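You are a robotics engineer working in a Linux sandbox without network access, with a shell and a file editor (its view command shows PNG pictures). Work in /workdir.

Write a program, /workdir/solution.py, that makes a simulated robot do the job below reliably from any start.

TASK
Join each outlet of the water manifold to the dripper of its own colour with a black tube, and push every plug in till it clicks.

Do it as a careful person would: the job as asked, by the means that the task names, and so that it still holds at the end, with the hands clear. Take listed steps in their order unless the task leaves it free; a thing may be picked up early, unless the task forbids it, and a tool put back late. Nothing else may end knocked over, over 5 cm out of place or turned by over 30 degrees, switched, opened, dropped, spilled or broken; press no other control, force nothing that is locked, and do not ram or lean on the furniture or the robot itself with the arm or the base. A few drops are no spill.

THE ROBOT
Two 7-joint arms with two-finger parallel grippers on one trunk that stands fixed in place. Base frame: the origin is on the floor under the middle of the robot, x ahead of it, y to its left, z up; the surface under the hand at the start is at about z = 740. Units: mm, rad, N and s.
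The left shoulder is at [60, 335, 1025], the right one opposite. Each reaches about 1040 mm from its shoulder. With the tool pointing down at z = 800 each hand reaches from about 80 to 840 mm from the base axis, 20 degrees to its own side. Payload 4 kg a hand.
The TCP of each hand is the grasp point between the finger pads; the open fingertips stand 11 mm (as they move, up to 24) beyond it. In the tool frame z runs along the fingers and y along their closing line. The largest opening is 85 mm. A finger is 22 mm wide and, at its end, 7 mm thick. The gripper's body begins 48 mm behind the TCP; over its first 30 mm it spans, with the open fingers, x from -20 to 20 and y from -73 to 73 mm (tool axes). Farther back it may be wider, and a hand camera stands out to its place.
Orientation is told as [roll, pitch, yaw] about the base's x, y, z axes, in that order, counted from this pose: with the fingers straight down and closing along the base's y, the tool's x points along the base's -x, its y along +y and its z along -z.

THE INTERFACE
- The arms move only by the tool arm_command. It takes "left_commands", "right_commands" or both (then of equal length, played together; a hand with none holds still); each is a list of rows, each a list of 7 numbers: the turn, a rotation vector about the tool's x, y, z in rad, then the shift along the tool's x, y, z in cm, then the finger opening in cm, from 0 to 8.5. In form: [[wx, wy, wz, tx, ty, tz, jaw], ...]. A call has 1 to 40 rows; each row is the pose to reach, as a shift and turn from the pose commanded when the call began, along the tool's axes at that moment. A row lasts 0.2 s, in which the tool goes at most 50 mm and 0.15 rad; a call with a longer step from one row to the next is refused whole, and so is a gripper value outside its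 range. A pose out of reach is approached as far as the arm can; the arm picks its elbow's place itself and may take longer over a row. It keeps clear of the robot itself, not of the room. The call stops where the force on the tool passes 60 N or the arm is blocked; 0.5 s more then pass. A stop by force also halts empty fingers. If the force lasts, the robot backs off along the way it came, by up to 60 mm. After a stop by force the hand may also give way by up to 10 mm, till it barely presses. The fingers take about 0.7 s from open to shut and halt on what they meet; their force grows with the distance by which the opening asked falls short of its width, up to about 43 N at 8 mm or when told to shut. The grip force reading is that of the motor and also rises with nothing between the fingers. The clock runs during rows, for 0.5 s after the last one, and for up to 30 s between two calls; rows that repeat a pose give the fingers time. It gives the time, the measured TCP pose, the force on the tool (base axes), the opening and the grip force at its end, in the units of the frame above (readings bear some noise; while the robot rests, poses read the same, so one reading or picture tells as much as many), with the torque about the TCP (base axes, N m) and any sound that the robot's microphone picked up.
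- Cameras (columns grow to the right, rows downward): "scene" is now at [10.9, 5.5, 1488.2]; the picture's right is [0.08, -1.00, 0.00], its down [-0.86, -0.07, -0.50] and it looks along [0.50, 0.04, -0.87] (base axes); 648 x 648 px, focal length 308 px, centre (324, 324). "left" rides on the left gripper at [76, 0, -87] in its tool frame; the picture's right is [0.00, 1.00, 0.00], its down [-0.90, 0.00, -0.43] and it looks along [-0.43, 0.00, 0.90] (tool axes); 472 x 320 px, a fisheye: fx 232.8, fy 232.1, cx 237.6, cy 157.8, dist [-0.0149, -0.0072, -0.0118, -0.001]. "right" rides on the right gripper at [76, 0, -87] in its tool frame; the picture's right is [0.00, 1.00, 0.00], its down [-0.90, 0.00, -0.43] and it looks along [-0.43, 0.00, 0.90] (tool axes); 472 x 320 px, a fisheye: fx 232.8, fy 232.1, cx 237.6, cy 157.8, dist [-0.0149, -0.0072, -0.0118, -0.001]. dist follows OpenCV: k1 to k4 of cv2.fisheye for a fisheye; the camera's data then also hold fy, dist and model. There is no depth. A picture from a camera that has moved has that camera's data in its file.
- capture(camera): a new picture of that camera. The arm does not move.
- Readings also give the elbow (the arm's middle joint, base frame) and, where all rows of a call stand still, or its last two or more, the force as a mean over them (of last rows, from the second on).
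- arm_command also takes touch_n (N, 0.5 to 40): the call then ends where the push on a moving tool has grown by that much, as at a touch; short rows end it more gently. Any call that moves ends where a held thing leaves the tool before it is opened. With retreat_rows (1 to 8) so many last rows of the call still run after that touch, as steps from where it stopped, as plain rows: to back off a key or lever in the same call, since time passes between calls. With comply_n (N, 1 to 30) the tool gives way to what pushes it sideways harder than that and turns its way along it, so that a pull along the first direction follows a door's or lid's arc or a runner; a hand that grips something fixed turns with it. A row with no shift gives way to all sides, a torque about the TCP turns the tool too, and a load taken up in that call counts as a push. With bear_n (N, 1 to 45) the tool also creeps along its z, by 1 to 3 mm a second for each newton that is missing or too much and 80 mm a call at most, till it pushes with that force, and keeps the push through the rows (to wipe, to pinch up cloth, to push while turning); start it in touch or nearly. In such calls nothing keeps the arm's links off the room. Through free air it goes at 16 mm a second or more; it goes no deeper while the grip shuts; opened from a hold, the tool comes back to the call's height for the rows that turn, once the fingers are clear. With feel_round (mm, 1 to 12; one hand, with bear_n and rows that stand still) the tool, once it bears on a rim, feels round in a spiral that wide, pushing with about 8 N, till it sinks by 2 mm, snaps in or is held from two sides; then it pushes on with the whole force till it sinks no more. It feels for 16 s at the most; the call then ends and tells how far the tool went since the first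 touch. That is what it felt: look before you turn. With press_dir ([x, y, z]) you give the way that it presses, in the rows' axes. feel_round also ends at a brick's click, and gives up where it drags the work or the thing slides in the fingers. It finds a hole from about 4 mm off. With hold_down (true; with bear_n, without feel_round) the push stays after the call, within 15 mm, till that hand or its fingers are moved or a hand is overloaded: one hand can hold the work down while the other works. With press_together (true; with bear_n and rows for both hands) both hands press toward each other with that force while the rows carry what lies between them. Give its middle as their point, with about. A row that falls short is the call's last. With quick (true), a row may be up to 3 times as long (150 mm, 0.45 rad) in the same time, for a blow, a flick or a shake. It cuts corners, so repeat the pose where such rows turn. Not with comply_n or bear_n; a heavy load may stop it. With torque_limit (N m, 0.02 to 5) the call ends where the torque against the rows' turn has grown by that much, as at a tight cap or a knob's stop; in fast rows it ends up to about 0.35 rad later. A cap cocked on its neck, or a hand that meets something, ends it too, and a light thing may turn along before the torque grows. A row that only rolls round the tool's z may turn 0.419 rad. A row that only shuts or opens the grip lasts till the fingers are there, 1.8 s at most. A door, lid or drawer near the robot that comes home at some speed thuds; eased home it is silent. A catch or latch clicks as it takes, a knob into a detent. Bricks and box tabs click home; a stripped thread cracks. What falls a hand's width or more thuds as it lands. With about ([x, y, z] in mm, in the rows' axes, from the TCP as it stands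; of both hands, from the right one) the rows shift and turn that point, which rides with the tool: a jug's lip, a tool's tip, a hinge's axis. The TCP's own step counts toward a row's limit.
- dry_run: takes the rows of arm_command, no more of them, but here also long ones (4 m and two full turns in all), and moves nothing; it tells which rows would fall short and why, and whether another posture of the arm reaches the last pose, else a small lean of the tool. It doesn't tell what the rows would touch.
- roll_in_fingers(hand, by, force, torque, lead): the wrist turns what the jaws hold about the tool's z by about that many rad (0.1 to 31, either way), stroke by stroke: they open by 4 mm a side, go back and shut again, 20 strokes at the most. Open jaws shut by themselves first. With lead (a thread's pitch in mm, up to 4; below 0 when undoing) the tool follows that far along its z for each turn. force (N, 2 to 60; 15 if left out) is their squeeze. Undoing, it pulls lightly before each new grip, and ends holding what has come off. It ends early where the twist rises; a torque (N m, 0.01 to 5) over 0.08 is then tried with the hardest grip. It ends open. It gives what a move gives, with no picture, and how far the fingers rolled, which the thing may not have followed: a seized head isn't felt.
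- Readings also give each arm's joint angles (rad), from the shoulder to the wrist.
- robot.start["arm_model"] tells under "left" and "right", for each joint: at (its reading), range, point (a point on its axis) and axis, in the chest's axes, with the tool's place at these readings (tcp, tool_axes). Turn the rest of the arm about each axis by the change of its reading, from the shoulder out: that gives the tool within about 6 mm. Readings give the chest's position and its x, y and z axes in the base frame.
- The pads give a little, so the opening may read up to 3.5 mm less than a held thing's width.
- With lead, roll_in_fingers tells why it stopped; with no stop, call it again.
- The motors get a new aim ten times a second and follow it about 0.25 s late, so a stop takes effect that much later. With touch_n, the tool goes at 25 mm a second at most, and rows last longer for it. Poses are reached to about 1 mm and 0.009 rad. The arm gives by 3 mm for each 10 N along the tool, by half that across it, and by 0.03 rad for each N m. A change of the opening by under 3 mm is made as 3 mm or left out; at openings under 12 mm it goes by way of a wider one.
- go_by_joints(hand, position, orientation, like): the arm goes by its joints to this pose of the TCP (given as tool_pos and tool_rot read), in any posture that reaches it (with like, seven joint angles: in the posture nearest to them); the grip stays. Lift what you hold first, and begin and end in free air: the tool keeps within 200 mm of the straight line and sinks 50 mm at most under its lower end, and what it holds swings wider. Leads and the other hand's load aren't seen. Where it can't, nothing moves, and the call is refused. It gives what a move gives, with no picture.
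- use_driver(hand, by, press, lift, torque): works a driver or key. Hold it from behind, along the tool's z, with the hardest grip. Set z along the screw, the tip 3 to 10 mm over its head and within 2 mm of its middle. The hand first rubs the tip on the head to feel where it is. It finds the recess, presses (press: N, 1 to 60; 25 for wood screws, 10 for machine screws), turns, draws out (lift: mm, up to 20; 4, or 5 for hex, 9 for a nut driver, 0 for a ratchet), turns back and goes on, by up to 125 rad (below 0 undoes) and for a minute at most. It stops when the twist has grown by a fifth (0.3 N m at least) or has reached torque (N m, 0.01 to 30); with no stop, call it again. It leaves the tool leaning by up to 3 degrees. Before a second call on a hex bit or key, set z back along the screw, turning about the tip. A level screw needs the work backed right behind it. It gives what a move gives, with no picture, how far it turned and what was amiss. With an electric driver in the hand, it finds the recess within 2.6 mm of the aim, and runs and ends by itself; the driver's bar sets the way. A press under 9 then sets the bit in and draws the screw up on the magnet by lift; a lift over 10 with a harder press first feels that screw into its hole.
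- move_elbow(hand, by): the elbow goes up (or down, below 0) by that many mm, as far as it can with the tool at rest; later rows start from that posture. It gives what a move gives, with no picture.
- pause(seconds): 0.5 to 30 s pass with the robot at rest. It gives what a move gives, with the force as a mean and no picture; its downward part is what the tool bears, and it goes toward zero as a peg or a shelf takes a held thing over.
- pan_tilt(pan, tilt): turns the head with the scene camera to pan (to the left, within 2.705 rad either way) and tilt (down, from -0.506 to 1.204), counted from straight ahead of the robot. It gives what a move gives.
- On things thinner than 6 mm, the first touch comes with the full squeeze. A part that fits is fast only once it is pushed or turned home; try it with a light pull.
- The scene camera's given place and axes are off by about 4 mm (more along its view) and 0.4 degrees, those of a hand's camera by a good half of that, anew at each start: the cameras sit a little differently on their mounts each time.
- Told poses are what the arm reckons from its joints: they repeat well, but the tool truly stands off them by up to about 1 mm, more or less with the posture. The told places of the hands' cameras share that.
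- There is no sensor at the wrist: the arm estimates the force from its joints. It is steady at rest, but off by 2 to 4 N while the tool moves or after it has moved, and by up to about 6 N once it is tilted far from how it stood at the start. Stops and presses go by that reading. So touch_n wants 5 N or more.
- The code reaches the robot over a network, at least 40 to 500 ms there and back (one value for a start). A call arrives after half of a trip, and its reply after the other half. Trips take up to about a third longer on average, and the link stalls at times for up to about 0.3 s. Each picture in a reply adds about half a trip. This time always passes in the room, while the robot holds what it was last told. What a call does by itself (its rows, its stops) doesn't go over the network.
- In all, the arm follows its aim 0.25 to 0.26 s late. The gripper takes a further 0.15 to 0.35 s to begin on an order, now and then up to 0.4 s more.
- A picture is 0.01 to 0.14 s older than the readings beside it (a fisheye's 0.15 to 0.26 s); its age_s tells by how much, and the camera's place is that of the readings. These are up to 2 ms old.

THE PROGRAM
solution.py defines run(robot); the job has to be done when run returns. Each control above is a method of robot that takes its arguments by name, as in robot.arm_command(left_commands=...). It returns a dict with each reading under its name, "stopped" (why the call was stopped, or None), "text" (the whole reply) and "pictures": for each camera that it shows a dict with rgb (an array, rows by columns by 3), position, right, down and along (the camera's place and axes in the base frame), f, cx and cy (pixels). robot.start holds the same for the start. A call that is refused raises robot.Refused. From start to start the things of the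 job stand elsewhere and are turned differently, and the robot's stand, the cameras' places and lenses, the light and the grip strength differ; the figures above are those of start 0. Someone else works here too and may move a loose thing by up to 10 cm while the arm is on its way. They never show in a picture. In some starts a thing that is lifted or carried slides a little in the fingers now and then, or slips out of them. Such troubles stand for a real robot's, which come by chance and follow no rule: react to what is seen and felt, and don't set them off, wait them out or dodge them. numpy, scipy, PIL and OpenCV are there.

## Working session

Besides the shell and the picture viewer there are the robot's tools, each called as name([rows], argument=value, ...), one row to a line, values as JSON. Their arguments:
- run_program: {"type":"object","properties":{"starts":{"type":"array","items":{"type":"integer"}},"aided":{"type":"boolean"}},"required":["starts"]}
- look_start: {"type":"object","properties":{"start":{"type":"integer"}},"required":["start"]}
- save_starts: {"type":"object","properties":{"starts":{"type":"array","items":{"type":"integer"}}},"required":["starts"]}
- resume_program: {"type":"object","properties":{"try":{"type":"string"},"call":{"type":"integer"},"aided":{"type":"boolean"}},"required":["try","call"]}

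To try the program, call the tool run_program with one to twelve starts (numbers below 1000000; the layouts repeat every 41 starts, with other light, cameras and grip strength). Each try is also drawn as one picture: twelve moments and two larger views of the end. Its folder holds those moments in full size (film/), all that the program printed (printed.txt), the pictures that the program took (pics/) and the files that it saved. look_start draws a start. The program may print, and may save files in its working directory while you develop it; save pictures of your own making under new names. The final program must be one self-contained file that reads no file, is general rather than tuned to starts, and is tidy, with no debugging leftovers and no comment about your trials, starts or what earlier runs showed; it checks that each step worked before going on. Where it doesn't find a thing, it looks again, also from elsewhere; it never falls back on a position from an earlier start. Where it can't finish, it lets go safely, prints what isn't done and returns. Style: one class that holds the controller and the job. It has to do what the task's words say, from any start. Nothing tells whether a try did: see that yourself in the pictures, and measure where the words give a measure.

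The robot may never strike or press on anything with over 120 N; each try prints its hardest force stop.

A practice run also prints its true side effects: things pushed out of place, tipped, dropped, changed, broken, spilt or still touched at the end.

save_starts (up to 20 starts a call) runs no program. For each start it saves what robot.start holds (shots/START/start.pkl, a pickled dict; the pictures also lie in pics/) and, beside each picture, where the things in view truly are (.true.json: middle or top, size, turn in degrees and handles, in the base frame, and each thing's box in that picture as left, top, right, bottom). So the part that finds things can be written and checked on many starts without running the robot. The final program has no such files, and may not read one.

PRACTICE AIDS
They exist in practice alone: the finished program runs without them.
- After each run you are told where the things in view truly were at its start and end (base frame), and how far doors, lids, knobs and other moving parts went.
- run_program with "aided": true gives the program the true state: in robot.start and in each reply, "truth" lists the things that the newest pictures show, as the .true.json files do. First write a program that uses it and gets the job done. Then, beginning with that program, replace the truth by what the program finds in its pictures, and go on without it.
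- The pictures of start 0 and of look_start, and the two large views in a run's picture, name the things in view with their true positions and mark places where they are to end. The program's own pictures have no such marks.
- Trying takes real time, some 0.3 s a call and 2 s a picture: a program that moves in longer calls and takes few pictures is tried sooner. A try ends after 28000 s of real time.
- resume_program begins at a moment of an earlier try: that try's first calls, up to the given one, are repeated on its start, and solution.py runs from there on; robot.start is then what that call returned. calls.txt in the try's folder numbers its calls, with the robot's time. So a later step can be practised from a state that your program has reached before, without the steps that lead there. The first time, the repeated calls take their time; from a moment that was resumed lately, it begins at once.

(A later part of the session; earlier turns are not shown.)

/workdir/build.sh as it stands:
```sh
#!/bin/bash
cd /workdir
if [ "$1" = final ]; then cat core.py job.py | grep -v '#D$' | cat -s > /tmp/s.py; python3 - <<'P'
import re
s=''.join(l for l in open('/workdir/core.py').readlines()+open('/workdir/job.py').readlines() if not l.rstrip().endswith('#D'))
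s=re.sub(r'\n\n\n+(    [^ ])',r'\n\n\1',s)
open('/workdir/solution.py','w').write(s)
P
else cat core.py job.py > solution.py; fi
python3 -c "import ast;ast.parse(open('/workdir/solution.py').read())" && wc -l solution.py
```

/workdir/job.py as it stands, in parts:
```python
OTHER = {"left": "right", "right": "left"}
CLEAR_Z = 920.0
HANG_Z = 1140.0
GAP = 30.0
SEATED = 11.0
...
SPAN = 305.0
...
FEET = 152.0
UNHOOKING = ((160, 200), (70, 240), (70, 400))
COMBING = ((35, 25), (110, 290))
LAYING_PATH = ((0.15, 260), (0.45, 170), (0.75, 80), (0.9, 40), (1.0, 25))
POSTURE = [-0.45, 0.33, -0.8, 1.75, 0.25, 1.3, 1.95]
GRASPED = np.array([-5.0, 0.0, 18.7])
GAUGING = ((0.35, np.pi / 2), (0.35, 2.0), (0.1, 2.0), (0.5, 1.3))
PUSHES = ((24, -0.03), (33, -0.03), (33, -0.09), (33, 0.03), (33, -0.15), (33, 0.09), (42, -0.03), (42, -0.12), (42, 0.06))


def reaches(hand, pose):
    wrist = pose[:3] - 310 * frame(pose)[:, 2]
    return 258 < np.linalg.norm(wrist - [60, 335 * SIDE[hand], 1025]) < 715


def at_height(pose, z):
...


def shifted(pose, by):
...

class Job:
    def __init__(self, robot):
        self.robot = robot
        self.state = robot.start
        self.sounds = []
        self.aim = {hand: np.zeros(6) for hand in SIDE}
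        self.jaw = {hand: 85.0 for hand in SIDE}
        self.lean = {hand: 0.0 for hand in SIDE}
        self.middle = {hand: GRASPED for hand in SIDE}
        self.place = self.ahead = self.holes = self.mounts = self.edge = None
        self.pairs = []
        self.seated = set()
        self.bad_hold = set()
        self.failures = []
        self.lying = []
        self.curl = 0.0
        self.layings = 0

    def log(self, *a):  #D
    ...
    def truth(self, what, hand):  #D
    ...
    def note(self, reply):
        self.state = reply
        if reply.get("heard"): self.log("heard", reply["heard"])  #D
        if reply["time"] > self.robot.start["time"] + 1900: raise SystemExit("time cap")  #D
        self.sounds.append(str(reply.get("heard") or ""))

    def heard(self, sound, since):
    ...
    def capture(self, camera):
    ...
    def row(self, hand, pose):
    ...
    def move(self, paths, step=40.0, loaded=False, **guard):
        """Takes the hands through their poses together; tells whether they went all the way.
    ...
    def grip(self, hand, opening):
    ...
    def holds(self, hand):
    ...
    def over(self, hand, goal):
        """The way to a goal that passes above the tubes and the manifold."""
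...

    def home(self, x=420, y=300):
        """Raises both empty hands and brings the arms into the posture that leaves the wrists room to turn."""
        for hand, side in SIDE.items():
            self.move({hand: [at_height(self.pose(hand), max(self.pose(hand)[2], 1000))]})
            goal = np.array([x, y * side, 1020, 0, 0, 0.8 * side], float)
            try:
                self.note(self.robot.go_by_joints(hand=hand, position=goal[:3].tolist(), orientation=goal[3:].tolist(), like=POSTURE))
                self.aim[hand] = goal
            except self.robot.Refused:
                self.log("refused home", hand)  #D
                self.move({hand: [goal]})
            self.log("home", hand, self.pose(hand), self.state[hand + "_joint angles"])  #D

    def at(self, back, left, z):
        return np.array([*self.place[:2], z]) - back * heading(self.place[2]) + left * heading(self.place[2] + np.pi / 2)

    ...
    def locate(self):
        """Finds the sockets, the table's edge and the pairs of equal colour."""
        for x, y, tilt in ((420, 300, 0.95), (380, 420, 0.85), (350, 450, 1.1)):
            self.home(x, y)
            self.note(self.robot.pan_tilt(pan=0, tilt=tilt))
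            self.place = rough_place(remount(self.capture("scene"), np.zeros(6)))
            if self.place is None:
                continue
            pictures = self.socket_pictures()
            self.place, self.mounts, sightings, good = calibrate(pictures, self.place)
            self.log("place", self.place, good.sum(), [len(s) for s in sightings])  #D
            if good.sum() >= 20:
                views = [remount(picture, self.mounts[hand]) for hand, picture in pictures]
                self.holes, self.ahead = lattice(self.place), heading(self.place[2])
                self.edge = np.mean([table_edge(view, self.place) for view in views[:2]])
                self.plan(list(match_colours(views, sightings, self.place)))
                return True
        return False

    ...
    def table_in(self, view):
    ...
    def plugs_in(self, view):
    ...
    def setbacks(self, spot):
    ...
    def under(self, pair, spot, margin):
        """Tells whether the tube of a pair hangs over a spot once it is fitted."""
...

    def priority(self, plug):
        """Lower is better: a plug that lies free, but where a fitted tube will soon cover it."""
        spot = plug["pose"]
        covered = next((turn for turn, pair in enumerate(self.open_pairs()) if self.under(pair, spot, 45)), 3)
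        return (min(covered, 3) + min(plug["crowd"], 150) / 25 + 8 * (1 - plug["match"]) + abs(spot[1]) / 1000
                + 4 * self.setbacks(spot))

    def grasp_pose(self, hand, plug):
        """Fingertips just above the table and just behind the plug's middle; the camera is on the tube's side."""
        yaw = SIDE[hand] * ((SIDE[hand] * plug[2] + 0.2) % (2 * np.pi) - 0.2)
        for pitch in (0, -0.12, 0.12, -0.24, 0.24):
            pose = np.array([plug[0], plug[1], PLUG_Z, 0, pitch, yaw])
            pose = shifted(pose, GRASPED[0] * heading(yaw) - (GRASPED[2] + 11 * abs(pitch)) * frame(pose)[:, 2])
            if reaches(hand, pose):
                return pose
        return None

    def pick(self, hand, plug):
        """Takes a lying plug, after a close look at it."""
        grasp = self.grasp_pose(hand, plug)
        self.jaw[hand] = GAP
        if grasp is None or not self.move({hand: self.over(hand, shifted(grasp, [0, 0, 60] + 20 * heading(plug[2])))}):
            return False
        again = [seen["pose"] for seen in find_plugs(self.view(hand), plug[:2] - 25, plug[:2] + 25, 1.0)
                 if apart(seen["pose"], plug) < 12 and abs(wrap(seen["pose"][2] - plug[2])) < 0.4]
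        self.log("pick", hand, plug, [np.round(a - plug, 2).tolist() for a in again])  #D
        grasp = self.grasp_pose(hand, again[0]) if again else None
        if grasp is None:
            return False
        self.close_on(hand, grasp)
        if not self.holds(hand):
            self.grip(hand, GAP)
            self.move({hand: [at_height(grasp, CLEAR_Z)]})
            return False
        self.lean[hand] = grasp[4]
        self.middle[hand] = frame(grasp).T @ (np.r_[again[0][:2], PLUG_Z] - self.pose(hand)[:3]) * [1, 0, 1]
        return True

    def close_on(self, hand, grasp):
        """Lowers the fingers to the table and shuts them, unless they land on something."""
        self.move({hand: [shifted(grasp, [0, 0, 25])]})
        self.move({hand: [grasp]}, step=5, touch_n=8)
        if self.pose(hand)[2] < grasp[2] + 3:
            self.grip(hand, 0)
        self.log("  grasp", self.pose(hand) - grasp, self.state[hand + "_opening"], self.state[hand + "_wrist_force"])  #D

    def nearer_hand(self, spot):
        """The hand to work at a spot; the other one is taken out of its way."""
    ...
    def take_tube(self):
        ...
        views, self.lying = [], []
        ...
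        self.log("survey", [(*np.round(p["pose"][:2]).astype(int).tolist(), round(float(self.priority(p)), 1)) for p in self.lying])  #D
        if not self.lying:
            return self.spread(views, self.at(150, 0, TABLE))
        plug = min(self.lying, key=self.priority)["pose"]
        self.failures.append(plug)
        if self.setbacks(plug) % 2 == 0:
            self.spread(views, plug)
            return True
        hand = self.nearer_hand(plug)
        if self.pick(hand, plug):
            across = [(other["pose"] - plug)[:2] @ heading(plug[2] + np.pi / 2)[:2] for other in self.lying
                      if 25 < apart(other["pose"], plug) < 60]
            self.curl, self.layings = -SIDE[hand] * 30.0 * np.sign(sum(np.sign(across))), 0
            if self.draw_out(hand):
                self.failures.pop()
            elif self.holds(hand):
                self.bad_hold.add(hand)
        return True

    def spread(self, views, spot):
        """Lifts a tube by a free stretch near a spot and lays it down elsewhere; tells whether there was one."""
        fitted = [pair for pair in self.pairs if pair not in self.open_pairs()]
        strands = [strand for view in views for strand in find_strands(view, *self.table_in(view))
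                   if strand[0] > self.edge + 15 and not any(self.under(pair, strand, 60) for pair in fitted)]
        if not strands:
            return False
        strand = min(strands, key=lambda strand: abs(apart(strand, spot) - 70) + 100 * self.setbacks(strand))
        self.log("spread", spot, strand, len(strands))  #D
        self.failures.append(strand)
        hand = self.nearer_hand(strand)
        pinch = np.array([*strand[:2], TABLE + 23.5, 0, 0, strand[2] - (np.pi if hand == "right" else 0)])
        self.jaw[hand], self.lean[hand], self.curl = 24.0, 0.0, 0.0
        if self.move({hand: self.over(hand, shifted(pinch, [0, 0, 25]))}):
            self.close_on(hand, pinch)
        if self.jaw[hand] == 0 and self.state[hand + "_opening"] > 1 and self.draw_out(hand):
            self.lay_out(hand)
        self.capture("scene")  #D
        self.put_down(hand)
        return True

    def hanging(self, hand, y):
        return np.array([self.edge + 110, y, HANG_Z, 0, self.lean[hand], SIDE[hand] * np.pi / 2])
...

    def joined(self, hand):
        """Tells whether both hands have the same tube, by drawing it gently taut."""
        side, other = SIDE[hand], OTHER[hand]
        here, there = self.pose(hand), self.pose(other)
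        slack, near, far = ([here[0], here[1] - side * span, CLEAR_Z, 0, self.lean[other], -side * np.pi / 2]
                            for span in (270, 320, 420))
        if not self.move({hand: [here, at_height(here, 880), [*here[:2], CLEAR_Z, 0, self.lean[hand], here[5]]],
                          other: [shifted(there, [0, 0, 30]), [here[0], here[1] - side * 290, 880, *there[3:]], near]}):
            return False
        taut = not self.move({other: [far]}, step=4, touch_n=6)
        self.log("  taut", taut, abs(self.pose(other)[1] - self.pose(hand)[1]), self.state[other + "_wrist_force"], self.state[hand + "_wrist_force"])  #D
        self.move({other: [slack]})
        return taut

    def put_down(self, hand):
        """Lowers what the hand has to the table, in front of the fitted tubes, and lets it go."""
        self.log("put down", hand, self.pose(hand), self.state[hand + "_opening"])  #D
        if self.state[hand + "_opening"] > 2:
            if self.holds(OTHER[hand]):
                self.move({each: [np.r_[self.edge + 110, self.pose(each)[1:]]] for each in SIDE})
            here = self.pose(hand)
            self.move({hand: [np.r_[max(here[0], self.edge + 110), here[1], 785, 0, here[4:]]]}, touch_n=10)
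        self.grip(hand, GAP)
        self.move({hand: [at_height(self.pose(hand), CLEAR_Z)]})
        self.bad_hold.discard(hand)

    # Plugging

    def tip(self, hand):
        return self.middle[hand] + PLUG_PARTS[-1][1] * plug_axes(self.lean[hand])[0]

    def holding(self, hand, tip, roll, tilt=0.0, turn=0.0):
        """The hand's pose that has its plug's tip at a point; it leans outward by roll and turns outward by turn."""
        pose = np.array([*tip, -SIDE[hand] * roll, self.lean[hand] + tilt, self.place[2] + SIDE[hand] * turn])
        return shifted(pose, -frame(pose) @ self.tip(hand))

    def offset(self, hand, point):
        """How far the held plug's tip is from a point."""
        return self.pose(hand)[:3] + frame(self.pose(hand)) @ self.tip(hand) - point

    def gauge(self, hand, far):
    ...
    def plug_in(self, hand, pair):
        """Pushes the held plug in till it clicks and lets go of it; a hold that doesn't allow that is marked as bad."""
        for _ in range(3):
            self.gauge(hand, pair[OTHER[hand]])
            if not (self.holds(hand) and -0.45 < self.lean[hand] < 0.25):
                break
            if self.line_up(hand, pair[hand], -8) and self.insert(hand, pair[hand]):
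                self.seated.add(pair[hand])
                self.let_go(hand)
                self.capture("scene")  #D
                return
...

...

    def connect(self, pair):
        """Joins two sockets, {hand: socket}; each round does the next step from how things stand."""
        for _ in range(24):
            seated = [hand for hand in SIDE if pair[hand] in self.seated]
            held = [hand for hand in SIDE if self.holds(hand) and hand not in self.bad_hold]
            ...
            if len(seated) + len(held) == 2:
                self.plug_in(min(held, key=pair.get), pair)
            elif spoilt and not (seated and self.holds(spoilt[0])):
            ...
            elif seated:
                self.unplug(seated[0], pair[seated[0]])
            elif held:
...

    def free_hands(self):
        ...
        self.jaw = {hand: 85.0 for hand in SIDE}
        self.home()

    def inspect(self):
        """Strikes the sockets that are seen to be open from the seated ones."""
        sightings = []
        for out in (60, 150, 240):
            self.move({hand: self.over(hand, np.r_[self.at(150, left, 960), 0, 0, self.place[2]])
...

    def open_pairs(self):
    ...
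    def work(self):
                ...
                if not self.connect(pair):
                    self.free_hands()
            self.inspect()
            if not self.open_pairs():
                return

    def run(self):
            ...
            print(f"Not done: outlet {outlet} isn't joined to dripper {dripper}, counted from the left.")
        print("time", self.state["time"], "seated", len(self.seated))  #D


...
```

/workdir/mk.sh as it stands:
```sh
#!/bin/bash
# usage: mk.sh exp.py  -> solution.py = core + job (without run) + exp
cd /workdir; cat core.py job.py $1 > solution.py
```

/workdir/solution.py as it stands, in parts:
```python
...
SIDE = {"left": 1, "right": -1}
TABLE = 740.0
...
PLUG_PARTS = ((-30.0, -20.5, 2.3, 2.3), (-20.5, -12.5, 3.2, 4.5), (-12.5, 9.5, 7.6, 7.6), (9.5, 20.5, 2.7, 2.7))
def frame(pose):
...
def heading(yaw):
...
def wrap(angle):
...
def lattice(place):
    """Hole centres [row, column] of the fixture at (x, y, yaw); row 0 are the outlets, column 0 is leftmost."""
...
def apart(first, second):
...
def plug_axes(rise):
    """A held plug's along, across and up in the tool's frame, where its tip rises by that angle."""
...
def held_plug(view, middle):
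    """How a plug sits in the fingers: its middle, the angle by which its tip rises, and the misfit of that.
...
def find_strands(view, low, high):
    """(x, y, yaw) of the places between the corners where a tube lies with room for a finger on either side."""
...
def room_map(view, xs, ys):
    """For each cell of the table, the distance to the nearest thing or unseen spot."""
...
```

```bash
cd /workdir && cp job.py job_v022.py && python3 - <<'P'
s=open('job.py').read()
def rep(a,b,n=1):
    global s
    assert s.count(a)==n,(a,s.count(a))
    s=s.replace(a,b)
def between(a,b,new):
    global s
    i=s.index(a); j=s.index(b,i)
    s=s[:i]+new+s[j:]

rep('COMBING = ((35, 25), (110, 290))','COMBING = ((35, 25), (150, 420))')
between('PUSHES = ','\n\ndef reaches','SLANTS = (0, -0.12, 0.12, -0.24, 0.24)\nGIVE = np.array([0.15, 0.25])\n')
rep('''        self.place = self.ahead = self.holes = self.mounts = self.edge = None
        self.pairs = []
        self.seated = set()
''','''        self.place = self.ahead = self.holes = self.mounts = self.edge = self.pair = None
        self.pairs = []
        self.seated = set()
        self.unclicked = set()
''')
rep('+ 1900: raise','+ 2400: raise')

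between('    def home(self','    def at(self','''    def reposture(self, hand, goal):
        """Raises a hand and takes it to a goal, with the arm in the posture that leaves the wrist room to turn."""
        self.move({hand: [at_height(self.pose(hand), max(self.pose(hand)[2], 1000))]})
        try:
            self.note(self.robot.go_by_joints(hand=hand, position=goal[:3].tolist(), orientation=goal[3:].tolist(), like=POSTURE))
            self.aim[hand] = goal
        except self.robot.Refused:
            self.log("refused home", hand)  #D
            self.move({hand: [goal]})
        self.log("home", hand, self.pose(hand), self.state[hand + "_joint angles"])  #D

    def home(self, hands, x=420.0, y=300.0):
        for hand in hands:
            self.reposture(hand, np.array([x, y * SIDE[hand], 1020, 0, 0, 0.8 * SIDE[hand]]))

    def twisted(self, hand):
        return np.abs(np.subtract(self.state[hand + "_joint angles"], POSTURE)[:3]).max() > 1.5

''')
rep('self.home(x, y)','self.home(SIDE, x, y)')
rep('        self.home()\n','        self.home(SIDE)\n')
rep('''        self.jaw = {hand: 85.0 for hand in SIDE}
        goals = {hand: self.at(back''','''        self.home(filter(self.twisted, SIDE))
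        self.jaw = {hand: 85.0 for hand in SIDE}
        goals = {hand: self.at(back''')

rep('''    def priority(self, plug):''','''    def covered(self, spot):
        return any(self.under(pair, spot, 60) for pair in self.pairs if pair not in self.open_pairs())

    def priority(self, plug):''')
rep('''        covered = next((turn for turn, pair in enumerate(self.open_pairs()) if self.under(pair, spot, 45)), 3)
        return (min(covered, 3) +''','''        turns_left = next((turn for turn, pair in enumerate(self.open_pairs()) if self.under(pair, spot, 45)), 3)
        return (min(turns_left, 3) +''')
rep('''    def grasp_pose(self, hand, plug):''','''    def slants(self, hand):
        """The pitches at which to take a plug; first come those with which the hand gets it to its socket."""
        return sorted(SLANTS, key=lambda pitch: sum(self.roll_for(hand, pitch + spare) is None for spare in (0, 0.1)))

    def grasp_pose(self, hand, plug):''')
rep('for pitch in (0, -0.12, 0.12, -0.24, 0.24):','for pitch in self.slants(hand):')
rep('self.close_on(hand, grasp)\n        if not self.holds(hand):','self.close_on(hand, grasp, 3)\n        if not self.holds(hand):')
between('    def close_on(self','        self.log("  grasp"','''    def close_on(self, hand, grasp, leeway):
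        """Lowers the fingers to the table and shuts them, unless they land on something higher than leeway."""
        self.move({hand: [shifted(grasp, [0, 0, 25])]})
        self.move({hand: [grasp]}, step=5, touch_n=8)
        if self.pose(hand)[2] < grasp[2] + leeway:
            self.grip(hand, 0)
''')

between('        if not self.lying:\n','    def joined(self','''        if not self.lying:
            strand = self.free_strand(views, self.at(150, 0, TABLE))
            if strand is not None:
                self.take_by_tube(strand, 24.0)
            return strand is not None
        plug = min(self.lying, key=self.priority)["pose"]
        self.failures.append(plug)
        if self.setbacks(plug) % 2:
            self.take_by_plug(plug)
        else:
            strand = self.free_strand(views, plug) if self.setbacks(plug) % 4 else None
            self.take_by_tube(*((plug - 28 * heading(plug[2]), 12.0) if strand is None else (strand, 24.0)))
        return True

    def take_by_plug(self, plug):
        hand = self.nearer_hand(plug)
        if self.pick(hand, plug):
            across = [(other["pose"] - plug)[:2] @ heading(plug[2] + np.pi / 2)[:2] for other in self.lying
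                      if 25 < apart(other["pose"], plug) < 60]
            self.curl, self.layings = -SIDE[hand] * 30.0 * np.sign(sum(np.sign(across))), 0
            if self.draw_out(hand):
                self.failures.pop()
            elif self.holds(hand):
                self.bad_hold.add(hand)

    def free_strand(self, views, spot):
        """A stretch of a loose tube near a spot that has room for the fingers."""
        strands = [strand - [0, 0, np.pi * (strand[1] <= 0)] for view in views for strand in find_strands(view, *self.table_in(view))
                   if strand[0] > self.edge + 15 and not self.covered(strand)]
        strand = min(strands, key=lambda strand: abs(apart(strand, spot) - 70) + 100 * self.setbacks(strand), default=None)
        if strand is not None:
            self.failures.append(strand)
        return strand

    def take_by_tube(self, strand, opening):
        """Lifts a tube by a stretch of it and lays it out, so that the other hand can take a plug of it."""
        self.log("spread", strand, opening)  #D
        hand = self.nearer_hand(strand)
        pinch = self.grasp_pose(hand, strand)
        self.jaw[hand], self.curl, self.layings = opening, 0.0, 2
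        if pinch is not None and self.move({hand: self.over(hand, shifted(pinch, [0, 0, 25]))}):
            self.close_on(hand, shifted(pinch, [0, 0, -2.2]), 8)
        if self.jaw[hand] == 0 and self.state[hand + "_opening"] > 1 and self.draw_out(hand):
            self.hand_over(hand)
        self.capture("scene")  #D
        self.layings = 0
        self.put_down(hand)

    def hanging(self, hand, y):
        return np.array([self.edge + 110, y, HANG_Z, 0, 0, SIDE[hand] * np.pi / 2])

    def draw_out(self, hand):
        """Draws the held tube out from among the others till it hangs; one that is hooked goes round the manifold's foot."""
        side, start = SIDE[hand], self.pose(hand)
        foot = self.place[1] + np.copysign(FEET, start[1] - self.place[1])
        first = np.copysign(1, start[1] + (self.place[0] - start[0]) * np.tan(start[5]) - foot)
        for way in (0, first, -first):
            if way:
                self.log("hooked", way)  #D
                self.capture("scene")  #D
                self.move({OTHER[hand]: self.aside(OTHER[hand], foot + way * 400)})
                self.move({hand: [[self.place[0] - back, foot + way * out, 790, 0, 0, side * np.pi - way * np.pi / 2]
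                                  for back, out in UNHOOKING]}, touch_n=12)
                self.capture("scene")  #D
            here = self.pose(hand)
            front = np.array([min(here[0], max(self.edge + 40, 330)), here[1], max(here[2], 840), 0, 0, here[5]])
            if self.move({hand: [shifted(here, [0, 0, 35]), front, self.hanging(hand, here[1])]}, touch_n=10):
                return True
            if not self.state["stopped"] or self.state[hand + "_opening"] < 1:
                return self.pose(hand)[2] > CLEAR_Z and self.state[hand + "_opening"] > 1
        return False

    def laying_path(self, hand, spot):
        """The way of a hand that lowers a hanging tube and lays it along the table's edge, its far plug at spot."""
        side, x = SIDE[hand], np.clip(spot[0] - self.curl, self.edge + 45, self.place[0] - 80)
        path = [np.array([x, spot[1] + side * out * SPAN, 785 + up, 0, 0, side * np.pi / 2]) for out, up in LAYING_PATH]
        return [at_height(path[0], HANG_Z), *path]

    def laying_spot(self, hand, view):
        side = SIDE[hand]
        xs, ys = np.arange(self.edge - 20, self.place[0] - 30, 2.0), np.arange(-400, 400, 2.0)
        room = np.minimum(room_map(view, xs, ys), xs[:, None] - self.edge)

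        def merit(spot):
            track = room[np.searchsorted(xs, spot[0]), np.abs(ys - spot[1] + side * 15) < 50]
            path = self.laying_path(hand, spot)
            return (min(track.min(), 70) + track.mean() / 10 - abs(spot[1]) / 25 - 25 * self.setbacks(spot)
                    - 25 * self.covered(path[-1]) - 10 * (not reaches(hand, leaning_back(hand, path[-1])))
                    - 100 * sum(not reaches(hand, pose) for pose in path))

        spot = max((np.array([self.edge + inward, side * y]) for inward in range(55, 130, 10)
                    for y in range(-220, 160, 10)), key=merit)
        self.log("spot", spot, merit(spot), "curl", self.curl)  #D
        return spot

    def lay_out(self, hand):
        """Lays the hanging tube out on a free part of the table, and has the other hand look down at its far end."""
        side, other = SIDE[hand], OTHER[hand]
        self.jaw[other] = 85.0
        self.home(filter(self.twisted, [other]))
        if (not self.move({hand: [self.hanging(hand, side * y) for y in (max(side * self.pose(hand)[1], 0), 330)]}, step=30)
                or self.twisted(hand)):
            self.reposture(hand, self.hanging(hand, side * 330))
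        if not self.move({other: self.over(other, np.array([self.place[0] - 140, -side * 70, 960, 0, 0, 0]))}):
            return False
        view = self.view(other)
        spot = self.laying_spot(hand, view)
        self.lying += self.plugs_in(view)
        self.failures.append(spot)
        lookout = np.array([self.place[0] - 140, spot[1] - side * 50, 960, 0, 0, -side * 0.2])
        return (self.move({other: self.over(other, lookout - side * np.array([0, 270, 0, 0, 0, 0.7]))})
                and self.move({hand: self.laying_path(hand, spot)}, step=25) and self.move({other: [lookout]}))

    def far_plug(self, hand, shortest):
        """The plug at the far end of the laid tube, if it is seen at least that far from the hand."""
        here = self.pose(hand)

        def doubt(plug):
            span, yaw = apart(plug["pose"], here), plug["pose"][2]
            lay_there = any(apart(old["pose"], plug["pose"]) < 6 and abs(wrap(old["pose"][2] - yaw)) < 0.2 for old in self.lying)
            return (abs(span - SPAN) / 200 + abs(wrap(yaw + here[5])) / 2 + 8 * (1 - plug["match"])
                    + 4 * (lay_there or not shortest < span < 370))

        self.capture("scene")  #D
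        plugs = self.plugs_in(self.view(OTHER[hand]))
        self.log("landed", [(np.round(p["pose"], 2).tolist(), round(apart(p["pose"], here)), p["crowd"], round(float(doubt(p)), 1)) for p in plugs if apart(p["pose"], here) < 380])  #D
        return min((plug for plug in plugs if doubt(plug) < 4), key=doubt, default=None)

    def hand_over(self, hand):
        """Lays the hanging tube out and has the other hand take its far plug; tells whether it got that."""
        side, other = SIDE[hand], OTHER[hand]
        if not self.lay_out(hand):
            return False
        plug = self.far_plug(hand, 235)
        if (plug is None and self.move({hand: [leaning_back(hand, self.pose(hand))]})
                and self.move({other: [shifted(self.pose(other), [0, side * 130, 0])]})):
            plug = self.far_plug(hand, 150)
        if plug is None:
            self.curl = -70.0 if self.curl > -35 else 0.0
        else:
            self.curl = plug["pose"][0] - self.pose(hand)[0]
            if plug["crowd"] < 50 * self.layings and self.pick(other, plug["pose"]):
                return True
        self.move({other: self.aside(other, self.pose(hand)[1] - side * 100)})
        return False

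    def take_other_end(self, hand):
        """Gets the held tube's far plug into the other hand; a tube that lies too curled for that is combed."""
        self.layings += 1
        if self.layings > 6 or not (self.pose(hand)[2] > HANG_Z - 20 or self.draw_out(hand)):
            self.bad_hold.add(hand)
            return
        if self.layings in (3, 5):
            self.comb(hand)
        if self.holds(hand) and self.hand_over(hand):
            if self.joined(hand):
                self.failures.pop()
            elif self.holds(hand):
                self.bad_hold.add(OTHER[hand])

    def comb(self, hand):
        """Straightens the hanging tube by drawing it taut through the other hand's nearly shut fingers."""
        side, other = SIDE[hand], OTHER[hand]
        x, z = max(self.edge + 110, 400), HANG_Z + 40
        hold = np.array([x, side * self.middle[hand][2], z, 0, self.lean[hand] - np.pi / 2, side * 1.5 * np.pi])
        fork = np.array([x, side * 5, z - 28, 0, np.pi / 2, -side * np.pi / 2])
        ready = [np.array([x, side * 150, z, 0, 0, hold[5]]), np.array([x, -side * 250, fork[2], 0, 0, fork[5]])]
        strokes = [np.array([0, -side * inward, up]) / 2 for inward, up in COMBING]
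        self.jaw[other], self.curl = 16.0, 0.0
        self.log("comb")  #D
        if (self.move({hand: [ready[0]], other: [at_height(self.pose(other), 1000), ready[1]]})
                and self.move({hand: [hold], other: [shifted(fork, [0, -side * 150, 0])]})
                and self.move({other: [shifted(fork, [0, -side * 45, 0])]})
                and self.move({other: [fork]}, step=5, touch_n=10)):
            self.grip(other, 7)
            self.capture("scene"); self.capture(other)  #D
            self.move({hand: [shifted(hold, stroke) for stroke in strokes],
                       other: [shifted(fork, -stroke) for stroke in strokes]}, step=5, touch_n=18)
            self.log("  combed", self.state[other + "_wrist_force"], self.state[other + "_opening"], self.state[hand + "_opening"], self.pose(hand) - self.pose(other))  #D
            self.capture("scene"); self.capture(other)  #D
            self.move({hand: [shifted(hold, strokes[0])], other: [shifted(fork, -strokes[0])]}, step=15)
            self.grip(other, 16)
        self.move({other: [shifted(self.pose(other), [0, -side * 180, 0])]}, touch_n=10)
        self.capture("scene")  #D
        self.move({hand: [ready[0]], other: [ready[1]]})

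''')

between('    def joined(self','    def connect(self','''    def joined(self, hand):
        """Tells whether both hands have the same tube, by drawing it gently taut."""
        side, other = SIDE[hand], OTHER[hand]
        here, there = self.pose(hand), self.pose(other)
        slack, near, far = ([here[0], here[1] - side * span, CLEAR_Z, 0, 0, -side * np.pi / 2] for span in (270, 300, 420))
        if not self.move({hand: [here, at_height(here, 880), [*here[:2], CLEAR_Z, 0, 0, here[5]]],
                          other: [shifted(there, [0, 0, 30]), [here[0], here[1] - side * 280, 880, 0, 0, there[5]], near]}):
            return False
        taut = not self.move({other: [far]}, step=4, touch_n=6)
        self.log("  taut", taut, abs(self.pose(other)[1] - self.pose(hand)[1]), self.state[other + "_wrist_force"], self.state[hand + "_wrist_force"])  #D
        self.move({other: [slack]})
        return taut

    def put_down(self, hand):
        """Lowers what the hand has to the table and lets it go; a tube that nothing else holds goes beside the manifold."""
        self.log("put down", hand, self.pose(hand), self.state[hand + "_opening"])  #D
        if self.jaw[hand] == 0 and self.state[hand + "_opening"] > 1:
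            if self.holds(OTHER[hand]):
                self.move({each: [np.r_[self.edge + 110, self.pose(each)[1], max(self.pose(each)[2], 800), self.pose(each)[3:]]]
                           for each in SIDE})
                path = [at_height(self.pose(hand), 785)]
            else:
                bay = np.r_[self.at(90, SIDE[hand] * 330, 785), 0, 0, SIDE[hand] * np.pi / 2]
                path = [np.r_[self.edge + 110, bay[1], 830, bay[3:]], bay]
            self.move({hand: path}, touch_n=10)
        self.grip(hand, GAP)
        self.move({hand: [at_height(self.pose(hand), CLEAR_Z)]})
        self.bad_hold.discard(hand)

    # Plugging

    def socket(self, hand):
        return self.holes[self.pair[hand]]

    def holding(self, hand, tip, roll, lean, turn=0.0):
        """The pose that has the held plug level and its tip at a point; the hand leans and turns outward by roll and turn."""
        pose = np.array([*tip, -SIDE[hand] * roll, lean, self.place[2] + SIDE[hand] * turn])
        return shifted(pose, -frame(pose) @ (self.middle[hand] + PLUG_PARTS[-1][1] * plug_axes(lean)[0]))

    def roll_for(self, hand, lean):
        """How far the hand has to lean outward to push a plug into its socket; None if it can't with the plug held so."""
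        rolls = np.arange(0, 0.73, 0.04) if self.pair[hand][0] else np.arange(0.2, 0.66 - 2 * max(lean, 0), 0.04)
        deep = self.socket(hand) + 38 * self.ahead + [0, 0, 10]
        return next((roll for roll in rolls if -0.45 < lean < 0.25 and reaches(hand, self.holding(hand, deep, roll, lean))), None)

    def at_socket(self, hand, depth):
        """The hand's pose that has its plug's tip that deep in its socket."""
        roll = self.roll_for(hand, self.lean[hand])
        return self.holding(hand, self.socket(hand) + depth * self.ahead, 0.6 if roll is None else roll, self.lean[hand])

    def depth(self, hand):
        return (self.pose(hand) - self.at_socket(hand, 0))[:3] @ self.ahead

    def gauge(self, hands):
        """Looks at how the plugs sit in the fingers; of several views the lightest pixels show them on the bare table."""
        if len(hands) == 2:
            centre, out = np.mean([self.socket(hand)[1] for hand in hands]), 130
        else:
            centre, out = self.socket(OTHER[hands[0]])[1], 190
            self.move({OTHER[hands[0]]: self.aside(OTHER[hands[0]], centre + SIDE[hands[0]] * out)})
        lightest = {hand: 0 for hand in hands}
        for count, (pitch, yaw) in enumerate(GAUGING):
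            self.move({hand: [[self.place[0] - 140, centre + SIDE[hand] * out, CLEAR_Z - 20, 0, pitch, SIDE[hand] * yaw]] for hand in hands})
            for hand in list(filter(self.holds, lightest)):
                view, axes = self.view(hand), frame(self.pose(hand))
                lightest[hand] = np.maximum(lightest[hand], view["rgb"])
                view.update(rgb=lightest[hand], eye=(view["eye"] - self.pose(hand)[:3]) @ axes, axes=view["axes"] @ axes)
                middle, rise, misfit = held_plug(view, self.middle[hand])
                self.log("  gauge", hand, middle, rise, misfit); self.truth("gauged", hand)  #D
                if misfit < (25 if count < 2 else 45):
                    self.middle[hand], self.lean[hand] = middle, rise
                    del lightest[hand]
            if not any(map(self.holds, lightest)):
                return

    def line_up(self, hand, depth):
        """Brings the hand to where its plug's tip is depth into the socket; the other hand carries the far plug along."""
        side, other = SIDE[hand], OTHER[hand]
        goal = self.at_socket(hand, depth)
        paths = {hand: [at_height(goal, CLEAR_Z)]}
        if self.holds(other):
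            beside = self.at(30, self.socket(hand)[1] - self.place[1] - side * 205, CLEAR_Z - 20)
            paths[other] = [self.holding(other, beside, 0.35, self.lean[other], 0.3)]
        elif not self.move({other: self.aside(other, goal[1])}):
            return False
        self.log("line up", hand, self.pair[hand], goal)  #D
        return (self.move(paths) and self.move({hand: [shifted(goal, [0, 0, 45])]}, step=25)
                and self.move({hand: [goal]}, step=5, touch_n=10))

    def bear(self, hand, force, **options):
        """Presses toward the socket with a force, or pulls where that is below zero."""
        way = frame(self.aim[hand]).T @ self.ahead * np.sign(force)
        self.note(self.robot.arm_command(**{hand + "_commands": [self.row(hand, self.aim[hand])] * 8},
                                         bear_n=abs(force), press_dir=way.tolist(), **options))
        self.aim[hand] = self.pose(hand)
        self.log("  feel", force, self.pose(hand) - self.at_socket(hand, 0), self.state[hand + "_wrist_force"], self.state["stopped"])  #D

    def press(self, hand, mouth):
        """Pushes the plug ever harder from its pose at the hole's mouth, keeping it straight; tells whether it clicked."""
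        trim, since = np.zeros(6), len(self.sounds)
        for depth in range(3, 50, 4):
            self.move({hand: [shifted(mouth, depth * self.ahead) + trim]}, step=3, loaded=True)
            error = self.pose(hand) - mouth
            self.log("  push", depth, error, self.state[hand + "_wrist_force"], self.state[hand + "_opening"])  #D
            if self.heard("snap", since) or not self.holds(hand) or not depth / 6 - 3 < error[:3] @ self.ahead < SEATED + 4:
                break
            trim += np.r_[0, GIVE * self.state[hand + "_wrist_force"][1:] - 0.5 * error[1:3], -0.7 * error[3:]]
        return self.heard("snap", since)

    def pull(self, hand, by):
        """Pulls at the plug with about a newton for each mm; tells whether it came along."""
        start = self.pose(hand)
        self.move({hand: [start, shifted(start, -by * self.ahead)]}, step=3, loaded=True)
        self.log("  pull", by, self.pose(hand) - start, self.state[hand + "_wrist_force"], self.state[hand + "_opening"])  #D
        return (start - self.pose(hand))[:3] @ self.ahead > 0.65 * by

    def insert(self, hand, feeling):
        """Pushes the lined-up plug home, gripping it afresh where it sticks part way; tells whether it is in."""
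        aside = np.zeros(6)
        if feeling:
            self.bear(hand, 14, feel_round=7)
            aside[1:3] = (self.pose(hand) - self.at_socket(hand, 0))[1:3]
        for _ in range(4):
            if self.press(hand, self.at_socket(hand, 0) + aside):
                return True
            depth = min(self.depth(hand), 6.5) - 1
            if self.pull(hand, 12) or not self.holds(hand):
                return False
            self.move({hand: [self.pose(hand)]}, step=3, loaded=True)
            self.grip(hand, 24)
            self.middle[hand], self.lean[hand] = GRASPED, self.slants(hand)[0]
            self.move({hand: [self.at_socket(hand, depth) + aside]}, step=3)
            self.grip(hand, 0)
        if self.pull(hand, 45):
            return False
        self.unclicked.add(self.pair[hand])
        return True

    def plug_in(self, hands):
        """Pushes the first hand's plug in till it clicks and lets go of it; a hold that doesn't allow that is marked as bad."""
        hand = hands[0]
        for attempt in range(3):
            self.gauge(hands)
            unfit = [each for each in hands if not self.holds(each)] or [
                each for each in hands if self.roll_for(each, self.lean[each]) is None]
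            if unfit:
                self.bad_hold.add(unfit[0])
                return
            if self.line_up(hand, -8) and all(map(self.holds, hands)) and self.insert(hand, attempt > 0):
                self.seated.add(self.pair[hand])
                self.let_go(hand)
                self.capture("scene")  #D
                return
            self.capture(hand); self.capture("scene")  #D
            self.back_off(hand)
        self.bad_hold.add(hand)

    def back_off(self, hand):
        self.move({hand: [shifted(self.pose(hand), -15 * self.ahead)]}, step=4, loaded=True)
        self.move({hand: [at_height(self.pose(hand), CLEAR_Z)]})

    def let_go(self, hand):
        """Takes the load off a seated plug, opens the fingers and draws them away."""
        self.move({hand: [self.pose(hand)]}, step=5, loaded=True)
        self.grip(hand, GAP)
        clear = shifted(self.pose(hand), -35 * frame(self.pose(hand))[:, 2])
        self.move({hand: [clear, at_height(shifted(clear, -20 * self.ahead), CLEAR_Z + 30)]})

    def unplug(self, hand):
        """Takes a seated plug out again, to get at a tube whose other plug was lost or is badly held."""
        self.log("unplug", hand, self.pair[hand])  #D
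        self.jaw[hand], self.middle[hand] = GAP, GRASPED
        self.lean[hand] = self.slants(hand)[0]
        since = len(self.sounds)
        if self.line_up(hand, SEATED):
            self.grip(hand, 0)
        if self.holds(hand) and self.pull(hand, 45) and self.holds(hand):
            del self.sounds[since:]
            self.seated.discard(self.pair[hand])
            self.unclicked.discard(self.pair[hand])
            self.layings = 0
            self.back_off(hand)
        else:
            self.let_go(hand)

''')
rep('''        for _ in range(24):
''','''        self.pair = pair
        for _ in range(24):
''')
rep('self.plug_in(min(held, key=pair.get), pair)','self.plug_in(sorted(held, key=pair.get))')
rep('self.unplug(seated[0], pair[seated[0]])','self.unplug(seated[0])')
rep('''        sightings = []
        for out in (60, 150, 240):''','''        self.free_hands()
        sightings = []
        for out in (60, 150, 240):''')
rep('''        for _ in range(3):
            for pair in self.open_pairs():
                if not self.connect(pair):
                    self.free_hands()
            self.inspect()
            if not self.open_pairs():
                return
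''','''        for _ in range(3):
            since = len(self.sounds)
            for pair in self.open_pairs():
                if not self.connect(pair):
                    self.free_hands()
            if self.heard("pop", since):
                self.inspect()
''')
rep('''        print("time", self.state''','''        for row, column in self.unclicked:
            print(f"Not done: the plug in {('outlet', 'dripper')[row]} {column + 1} from the left didn't click.")
        print("time", self.state''')
rep('''class Job:''','''def leaning_back(hand, pose):
    """The pose in which a hand that has laid a tube makes room over it for the other hand."""
    return pose + [0, 20 * SIDE[hand], -20, 0, 0.8, 0]


class Job:''')
open('job.py','w').write(s)
P
./build.sh; python3 -m pyflakes solution.py 2>/dev/null | head
cat > t_reach.py <<'P'
exec(open('solution.py').read())
class R: start={'time':0}
pairs=[[(0,4),(1,5)],[(0,2),(1,4)],[(0,0),(1,2)],[(1,0),(0,1)],[(1,1),(0,3)],[(1,3),(0,5)]]
for x in (505,605,655):
  for y in (-105,-55,45,95):
    j=Job(R); j.place=np.array([x,y,0.]); j.holes=lattice(j.place); j.ahead=heading(0); out=[]
    for p in pairs:
        j.pair=dict(zip(SIDE,p))
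        for h in SIDE:
            s=j.slants(h)[0]; r=j.roll_for(h,s)
            out.append(f"{s:.2f}/{'None' if r is None else round(r,2)}{'' if j.roll_for(h,s+.1) is not None else '!'}")
    print(x,y,*out)
P
python3 t_reach.py
```

```text
1103 solution.py
505 -105 0.00/0.2 0.00/0.0 0.00/0.2 0.00/0.0 0.00/0.2 0.00/0.0 0.00/0.0 0.00/0.2 0.00/0.0 0.00/0.2 0.00/0.08 0.00/0.2
505 -55 0.00/0.2 0.00/0.0 0.00/0.2 0.00/0.0 0.00/0.2 0.00/0.0 0.00/0.0 0.00/0.2 0.00/0.0 0.00/0.2 0.00/0.0 0.00/0.2
505 45 0.00/0.2 0.00/0.0 0.00/0.2 0.00/0.0 0.00/0.2 0.00/0.0 0.00/0.0 0.00/0.2 0.00/0.0 0.00/0.2 0.00/0.0 0.00/0.2
505 95 0.00/0.2 0.00/0.0 0.00/0.2 0.00/0.0 0.00/0.2 0.00/0.04 0.00/0.0 0.00/0.2 0.00/0.0 0.00/0.2 0.00/0.0 0.00/0.2
605 -105 -0.12/0.24 0.00/0.0 0.00/0.2 0.00/0.0 0.00/0.2 0.00/0.0 0.00/0.0 0.00/0.2 0.00/0.08 0.00/0.2 0.00/0.52 0.00/0.2
605 -55 0.00/0.2 0.00/0.0 0.00/0.2 0.00/0.0 0.00/0.2 0.00/0.08 0.00/0.0 0.00/0.2 0.00/0.0 0.00/0.2 0.00/0.36 0.00/0.2
605 45 0.00/0.2 0.00/0.0 0.00/0.2 0.00/0.0 0.00/0.2 0.00/0.36 0.00/0.0 0.00/0.2 0.00/0.0 0.00/0.2 0.00/0.08 0.00/0.2
605 95 0.00/0.2 0.00/0.0 0.00/0.2 0.00/0.04 0.00/0.2 0.00/0.48 0.00/0.0 -0.12/0.2 0.00/0.0 0.00/0.2 0.00/0.0 0.00/0.2
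655 -105 -0.12/0.4 -0.12/0.0 0.00/0.2 -0.12/0.0 0.00/0.2 -0.12/0.0 -0.12/0.0 0.00/0.2 -0.12/0.16 0.00/0.2 -0.24/0.36 0.00/0.2
655 -55 -0.12/0.24 -0.12/0.0 0.00/0.2 -0.12/0.0 0.00/0.2 -0.12/0.12 0.00/0.12 0.00/0.2 -0.12/0.0 0.00/0.2 -0.12/0.44 0.00/0.2
655 45 0.00/0.2 0.00/0.08 0.00/0.2 -0.12/0.0 0.00/0.2 -0.12/0.4 -0.12/0.0 -0.12/0.24 -0.12/0.0 0.00/0.2 -0.12/0.16 0.00/0.2
655 95 0.00/0.2 0.00/0.24 0.00/0.2 -0.12/0.12 0.00/0.2 -0.24/0.36 -0.12/0.0 -0.12/0.36 -0.12/0.0 0.00/0.2 -0.12/0.0 0.00/0.2
```

```bash
cd /workdir && python3 - <<'P'
s=open('job.py').read()
a='''        self.home(filter(self.twisted, [other]))
'''
s=s.replace(a,'',1)
s=s.replace('''            self.reposture(hand, self.hanging(hand, side * 330))
''','''            self.reposture(hand, self.hanging(hand, side * 330))
'''+a,1)
open('job.py','w').write(s)
P
cat > exp.py <<'P'


def run(robot):
    j = Job(robot)
    hand = min(SIDE, key=lambda h: robot.start[h + "_tool_pos"][2])
    for h in SIDE: j.aim[h] = j.pose(h); j.jaw[h] = 0 if robot.start[h + "_opening"] < 20 else 30
    j.place = np.array([605.2, 45.06, 0]); j.ahead = heading(0); j.holes = lattice(j.place)
    j.pair = {"left": (0, 4), "right": (1, 5)}
    print(j.depth(hand), j.insert(hand, False), j.state["time"])
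    for _ in range(3):
        j.bear(hand, 45)
    j.move({hand: [shifted(j.pose(hand), -3 * j.ahead)]}, step=3)
    j.move({hand: [j.pose(hand)]}, step=3)
    print(j.pull(hand, 45))
    print(open("log.txt").read())
P
./mk.sh exp.py
```

```text
(no output)
```

resume_program(try="022_start10", call=52)

```text
start 10: the program ran to its end; ended at 155 s after 14 calls; force stops 0; side effects: drip tube a is still touched; drip tube b is still touched; picture: runs/027_start10/film.png
truly, at the start (base frame, mm): drip tube middle [493.0, 326.0, 743.0]; tube plug middle [396.0, 367.0, 747.0], turned -101.0 degrees; tube plug middle [388.0, 326.0, 747.0], turned -101.0 degrees; drip tube middle [606.0, 210.0, 781.0]; tube plug middle [513.0, 221.0, 747.0], turned -86.0 degrees; tube plug middle [516.0, 179.0, 747.0], turned -86.0 degrees; drip tube middle [521.0, 130.0, 743.0]; tube plug middle [418.0, 108.0, 747.0], turned -67.0 degrees; tube plug middle [434.0, 69.0, 747.0], turned -67.0 degrees; drip tube middle [599.0, -60.0, 743.0]; tube plug middle [500.0, -22.0, 747.0], turned -100.0 degrees; tube plug middle [493.0, -63.0, 747.0], turned -100.0 degrees; drip tube middle [496.0, -99.0, 743.0]; tube plug middle [392.0, -76.0, 747.0], turned -87.0 degrees; tube plug middle [394.0, -118.0, 747.0], turned -88.0 degrees; drip tube middle [529.0, -213.0, 743.0]
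truly, at the end (base frame, mm): drip tube middle [493.0, 326.0, 743.0]; tube plug middle [396.0, 367.0, 747.0], turned -101.0 degrees; tube plug middle [388.0, 326.0, 747.0], turned -101.0 degrees; drip tube middle [606.0, 210.0, 781.0]; tube plug middle [513.0, 221.0, 747.0], turned -86.0 degrees; tube plug middle [516.0, 179.0, 747.0], turned -86.0 degrees; drip tube middle [521.0, 130.0, 743.0]; tube plug middle [418.0, 108.0, 747.0], turned -67.0 degrees; tube plug middle [434.0, 69.0, 747.0], turned -67.0 degrees; drip tube middle [493.0, -163.0, 819.0]; tube plug middle [555.0, -268.0, 900.0], turned 73.0 degrees; tube plug middle [595.0, -69.0, 773.0], turned 89.0 degrees; drip tube middle [494.0, -100.0, 743.0]; tube plug middle [388.0, -79.0, 747.0], turned -87.0 degrees; tube plug middle [394.0, -118.0, 747.0], turned -88.0 degrees; drip tube middle [529.0, -213.0, 743.0]
-8.300000000000068 True 140.5
False
 130.5   push 3 [2.5, -0.08, 0.87, 0.0, 0.0, 0.0] [-1.3, -0.3, -0.2] 15.2
 131.9   push 7 [3.5, -0.28, -0.23, 0.0, 0.01, -0.0] [-6.9, 2.5, 3.6] 15.2
 133.4   push 11 [3.5, -0.28, -0.13, 0.0, 0.01, -0.0] [-13.0, 4.2, 4.7] 15.2
 134.8   push 15 [6.4, -0.08, 0.47, 0.01, 0.0, 0.0] [-15.0, 2.3, 1.3] 15.2
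 136.2   push 19 [7.1, -0.08, -0.03, 0.0, 0.01, 0.0] [-16.5, 3.2, 1.9] 15.2
 137.6   push 23 [8.3, 0.02, -0.13, -0.0, 0.01, -0.0] [-23.1, 6.4, 3.9] 15.2
 139.1   push 27 [8.5, 0.12, -0.13, -0.0, 0.01, -0.01] [-28.4, 5.4, 2.6] 14.8
 140.5 heard snap
 140.5   push 31 [12.8, 0.32, -0.13, -0.0, 0.0, -0.0] [-24.4, 4.4, 2.2] 14.8
 142.9   feel 45 [15.5, -0.08, -0.23, 0.01, 0.04, -0.01] [-43.0, 1.5, 7.0] None
 145.9   feel 45 [15.6, -0.08, -0.23, 0.01, 0.04, -0.0] [-2.8, 0.9, 2.1] stopped in row 8 (left hand): the arm was blocked (hand on something outside); the commanded pose is now the measured one
 148.3   feel 45 [16.0, -0.08, 0.17, 0.03, 0.09, -0.01] [-39.4, 5.0, 11.7] None
 155.3   pull 45 [-1.4, 0.1, -1.3, -0.03, -0.07, 0.01] [21.5, -7.8, -3.7] 14.8
```

```bash
cd /workdir && cat > exp.py <<'P'


def run(robot):
    j = Job(robot)
    hand = min(SIDE, key=lambda h: robot.start[h + "_tool_pos"][2])
    for h in SIDE: j.aim[h] = j.pose(h); j.jaw[h] = 0 if robot.start[h + "_opening"] < 20 else 30
    j.place = np.array([605.2, 45.06, 0]); j.ahead = heading(0); j.holes = lattice(j.place)
    j.pair = {"left": (0, 4), "right": (1, 5)}
    print(j.depth(hand), j.insert(hand, False), j.state["time"])
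    def show():
        print(j.state["text"][:100].replace("\n", "|"), [l for l in j.state["text"].split("\n") if ":" not in l or len(l) > 80][:3])
        j.note(robot.pause(seconds=1)); print("  after", j.depth(hand), j.state[hand + "_wrist_force"])
    j.bear(hand, 45); show()
    j.move({hand: [shifted(j.pose(hand), -3 * j.ahead)]}, step=3); show()
    j.bear(hand, -10); show()
    j.bear(hand, -45); show()
    j.move({hand: [shifted(j.pose(hand), -3 * j.ahead)]}, step=3); show()
    print(open("log.txt").read()[-900:])
P
./mk.sh exp.py
```

```text
(no output)
```

resume_program(try="022_start10", call=52)

```text
start 10: the program ran to its end; ended at 160 s after 18 calls; force stops 0; side effects: drip tube a is still touched; drip tube b is still touched; picture: runs/028_start10/film.png
truly, at the start (base frame, mm): drip tube middle [493.0, 326.0, 743.0]; tube plug middle [396.0, 367.0, 747.0], turned -101.0 degrees; tube plug middle [388.0, 326.0, 747.0], turned -101.0 degrees; drip tube middle [606.0, 210.0, 781.0]; tube plug middle [513.0, 221.0, 747.0], turned -86.0 degrees; tube plug middle [516.0, 179.0, 747.0], turned -86.0 degrees; drip tube middle [521.0, 130.0, 743.0]; tube plug middle [418.0, 108.0, 747.0], turned -67.0 degrees; tube plug middle [434.0, 69.0, 747.0], turned -67.0 degrees; drip tube middle [599.0, -60.0, 743.0]; tube plug middle [500.0, -22.0, 747.0], turned -100.0 degrees; tube plug middle [493.0, -63.0, 747.0], turned -100.0 degrees; drip tube middle [496.0, -99.0, 743.0]; tube plug middle [392.0, -76.0, 747.0], turned -87.0 degrees; tube plug middle [394.0, -118.0, 747.0], turned -88.0 degrees; drip tube middle [529.0, -213.0, 743.0]
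truly, at the end (base frame, mm): drip tube middle [493.0, 326.0, 743.0]; tube plug middle [396.0, 367.0, 747.0], turned -101.0 degrees; tube plug middle [388.0, 326.0, 747.0], turned -101.0 degrees; drip tube middle [606.0, 210.0, 781.0]; tube plug middle [513.0, 221.0, 747.0], turned -86.0 degrees; tube plug middle [516.0, 179.0, 747.0], turned -86.0 degrees; drip tube middle [521.0, 130.0, 743.0]; tube plug middle [418.0, 108.0, 747.0], turned -67.0 degrees; tube plug middle [434.0, 69.0, 747.0], turned -67.0 degrees; drip tube middle [465.0, -169.0, 824.0]; tube plug middle [555.0, -268.0, 900.0], turned 73.0 degrees; tube plug middle [539.0, -67.0, 775.0], turned 90.0 degrees; drip tube middle [494.0, -100.0, 743.0]; tube plug middle [388.0, -79.0, 747.0], turned -87.0 degrees; tube plug middle [394.0, -118.0, 747.0], turned -88.0 degrees; drip tube middle [529.0, -213.0, 743.0]
-8.300000000000068 True 140.5
time: 142.9|left_tool_pos: [595.2, -65.3, 792.1]|left_tool_rot: [-0.189, 0.04, -0.014]|left_wrist_fo []
  after 15.5 [-42.7, 1.3, 7.0]
time: 146.2|left_tool_pos: [595.2, -65.3, 792.1]|left_tool_rot: [-0.189, 0.038, -0.014]|left_wrist_f []
  after 15.5 [-40.3, 2.4, 7.9]
time: 150.4|left_tool_pos: [593.8, -65.1, 791.0]|left_tool_rot: [-0.218, -0.037, 0.016]|left_wrist_f []
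  after 14.0 [13.2, -8.1, -5.7]
time: 154.7|left_tool_pos: [541.0, -62.5, 793.9]|left_tool_rot: [-0.21, -0.033, 0.014]|left_wrist_fo []
  after -39.200000000000045 [2.1, -0.1, 0.7]
time: 157.9|left_tool_pos: [537.7, -62.7, 793.7]|left_tool_rot: [-0.21, -0.032, 0.014]|left_wrist_fo []
  after -42.0 [2.7, 0.3, -1.9]
 130.5   push 3 [2.5, -0.08, 0.87, 0.0, 0.0, 0.0] [-1.3, -0.3, -0.2] 15.2
 131.9   push 7 [3.5, -0.28, -0.23, 0.0, 0.01, -0.0] [-6.9, 2.5, 3.6] 15.2
 133.4   push 11 [3.5, -0.28, -0.13, 0.0, 0.01, -0.0] [-13.0, 4.2, 4.7] 15.2
 134.8   push 15 [6.4, -0.08, 0.47, 0.01, 0.0, 0.0] [-15.0, 2.3, 1.3] 15.2
 136.2   push 19 [7.1, -0.08, -0.03, 0.0, 0.01, 0.0] [-16.5, 3.2, 1.9] 15.2
 137.6   push 23 [8.3, 0.02, -0.13, -0.0, 0.01, -0.0] [-23.1, 6.4, 3.9] 15.2
 139.1   push 27 [8.5, 0.12, -0.13, -0.0, 0.01, -0.01] [-28.4, 5.4, 2.6] 14.8
 140.5 heard snap
 140.5   push 31 [12.8, 0.32, -0.13, -0.0, 0.0, -0.0] [-24.4, 4.4, 2.2] 14.8
 142.9   feel 45 [15.5, -0.08, -0.23, 0.01, 0.04, -0.01] [-43.0, 1.5, 7.0] None
 150.4   feel -10 [14.1, 0.12, -1.33, -0.02, -0.04, 0.01] [13.5, -8.2, -5.6] None
 154.7 heard pop
 154.7   feel -45 [-38.7, 2.72, 1.57, -0.01, -0.03, 0.01] [3.0, -0.1, 0.0] None
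```

```bash
cd /workdir && python3 - <<'P'
s=open('job.py').read()
def rep(a,b,n=1):
    global s
    assert s.count(a)==n,(a,s.count(a))
    s=s.replace(a,b)
def between(a,b,new):
    global s
    i=s.index(a); j=s.index(b,i)
    s=s[:i]+new+s[j:]
rep('''-0.7 * error[3:]]
        return''','''-0.7 * error[3:]]
        else:
            self.bear(hand, 45)
            self.bear(hand, 2)
        return''')
between('    def pull(self','    def insert(self','''    def pull(self, hand, force):
        """Pulls at the plug; tells whether the hand came away from the socket."""
        self.bear(hand, -force)
        return self.depth(hand) < -2

''')
rep('''            depth = min(self.depth(hand), 6.5) - 1
            if self.pull(hand, 12) or not self.holds(hand):
                return False
            self.move({hand: [self.pose(hand)]}, step=3, loaded=True)
''','''            if self.pull(hand, 10) or not self.holds(hand):
                return False
            depth = min(self.depth(hand), 6.5) - 1
''')
open('job.py','w').write(s)
P
./build.sh
```

```text
1103 solution.py
```

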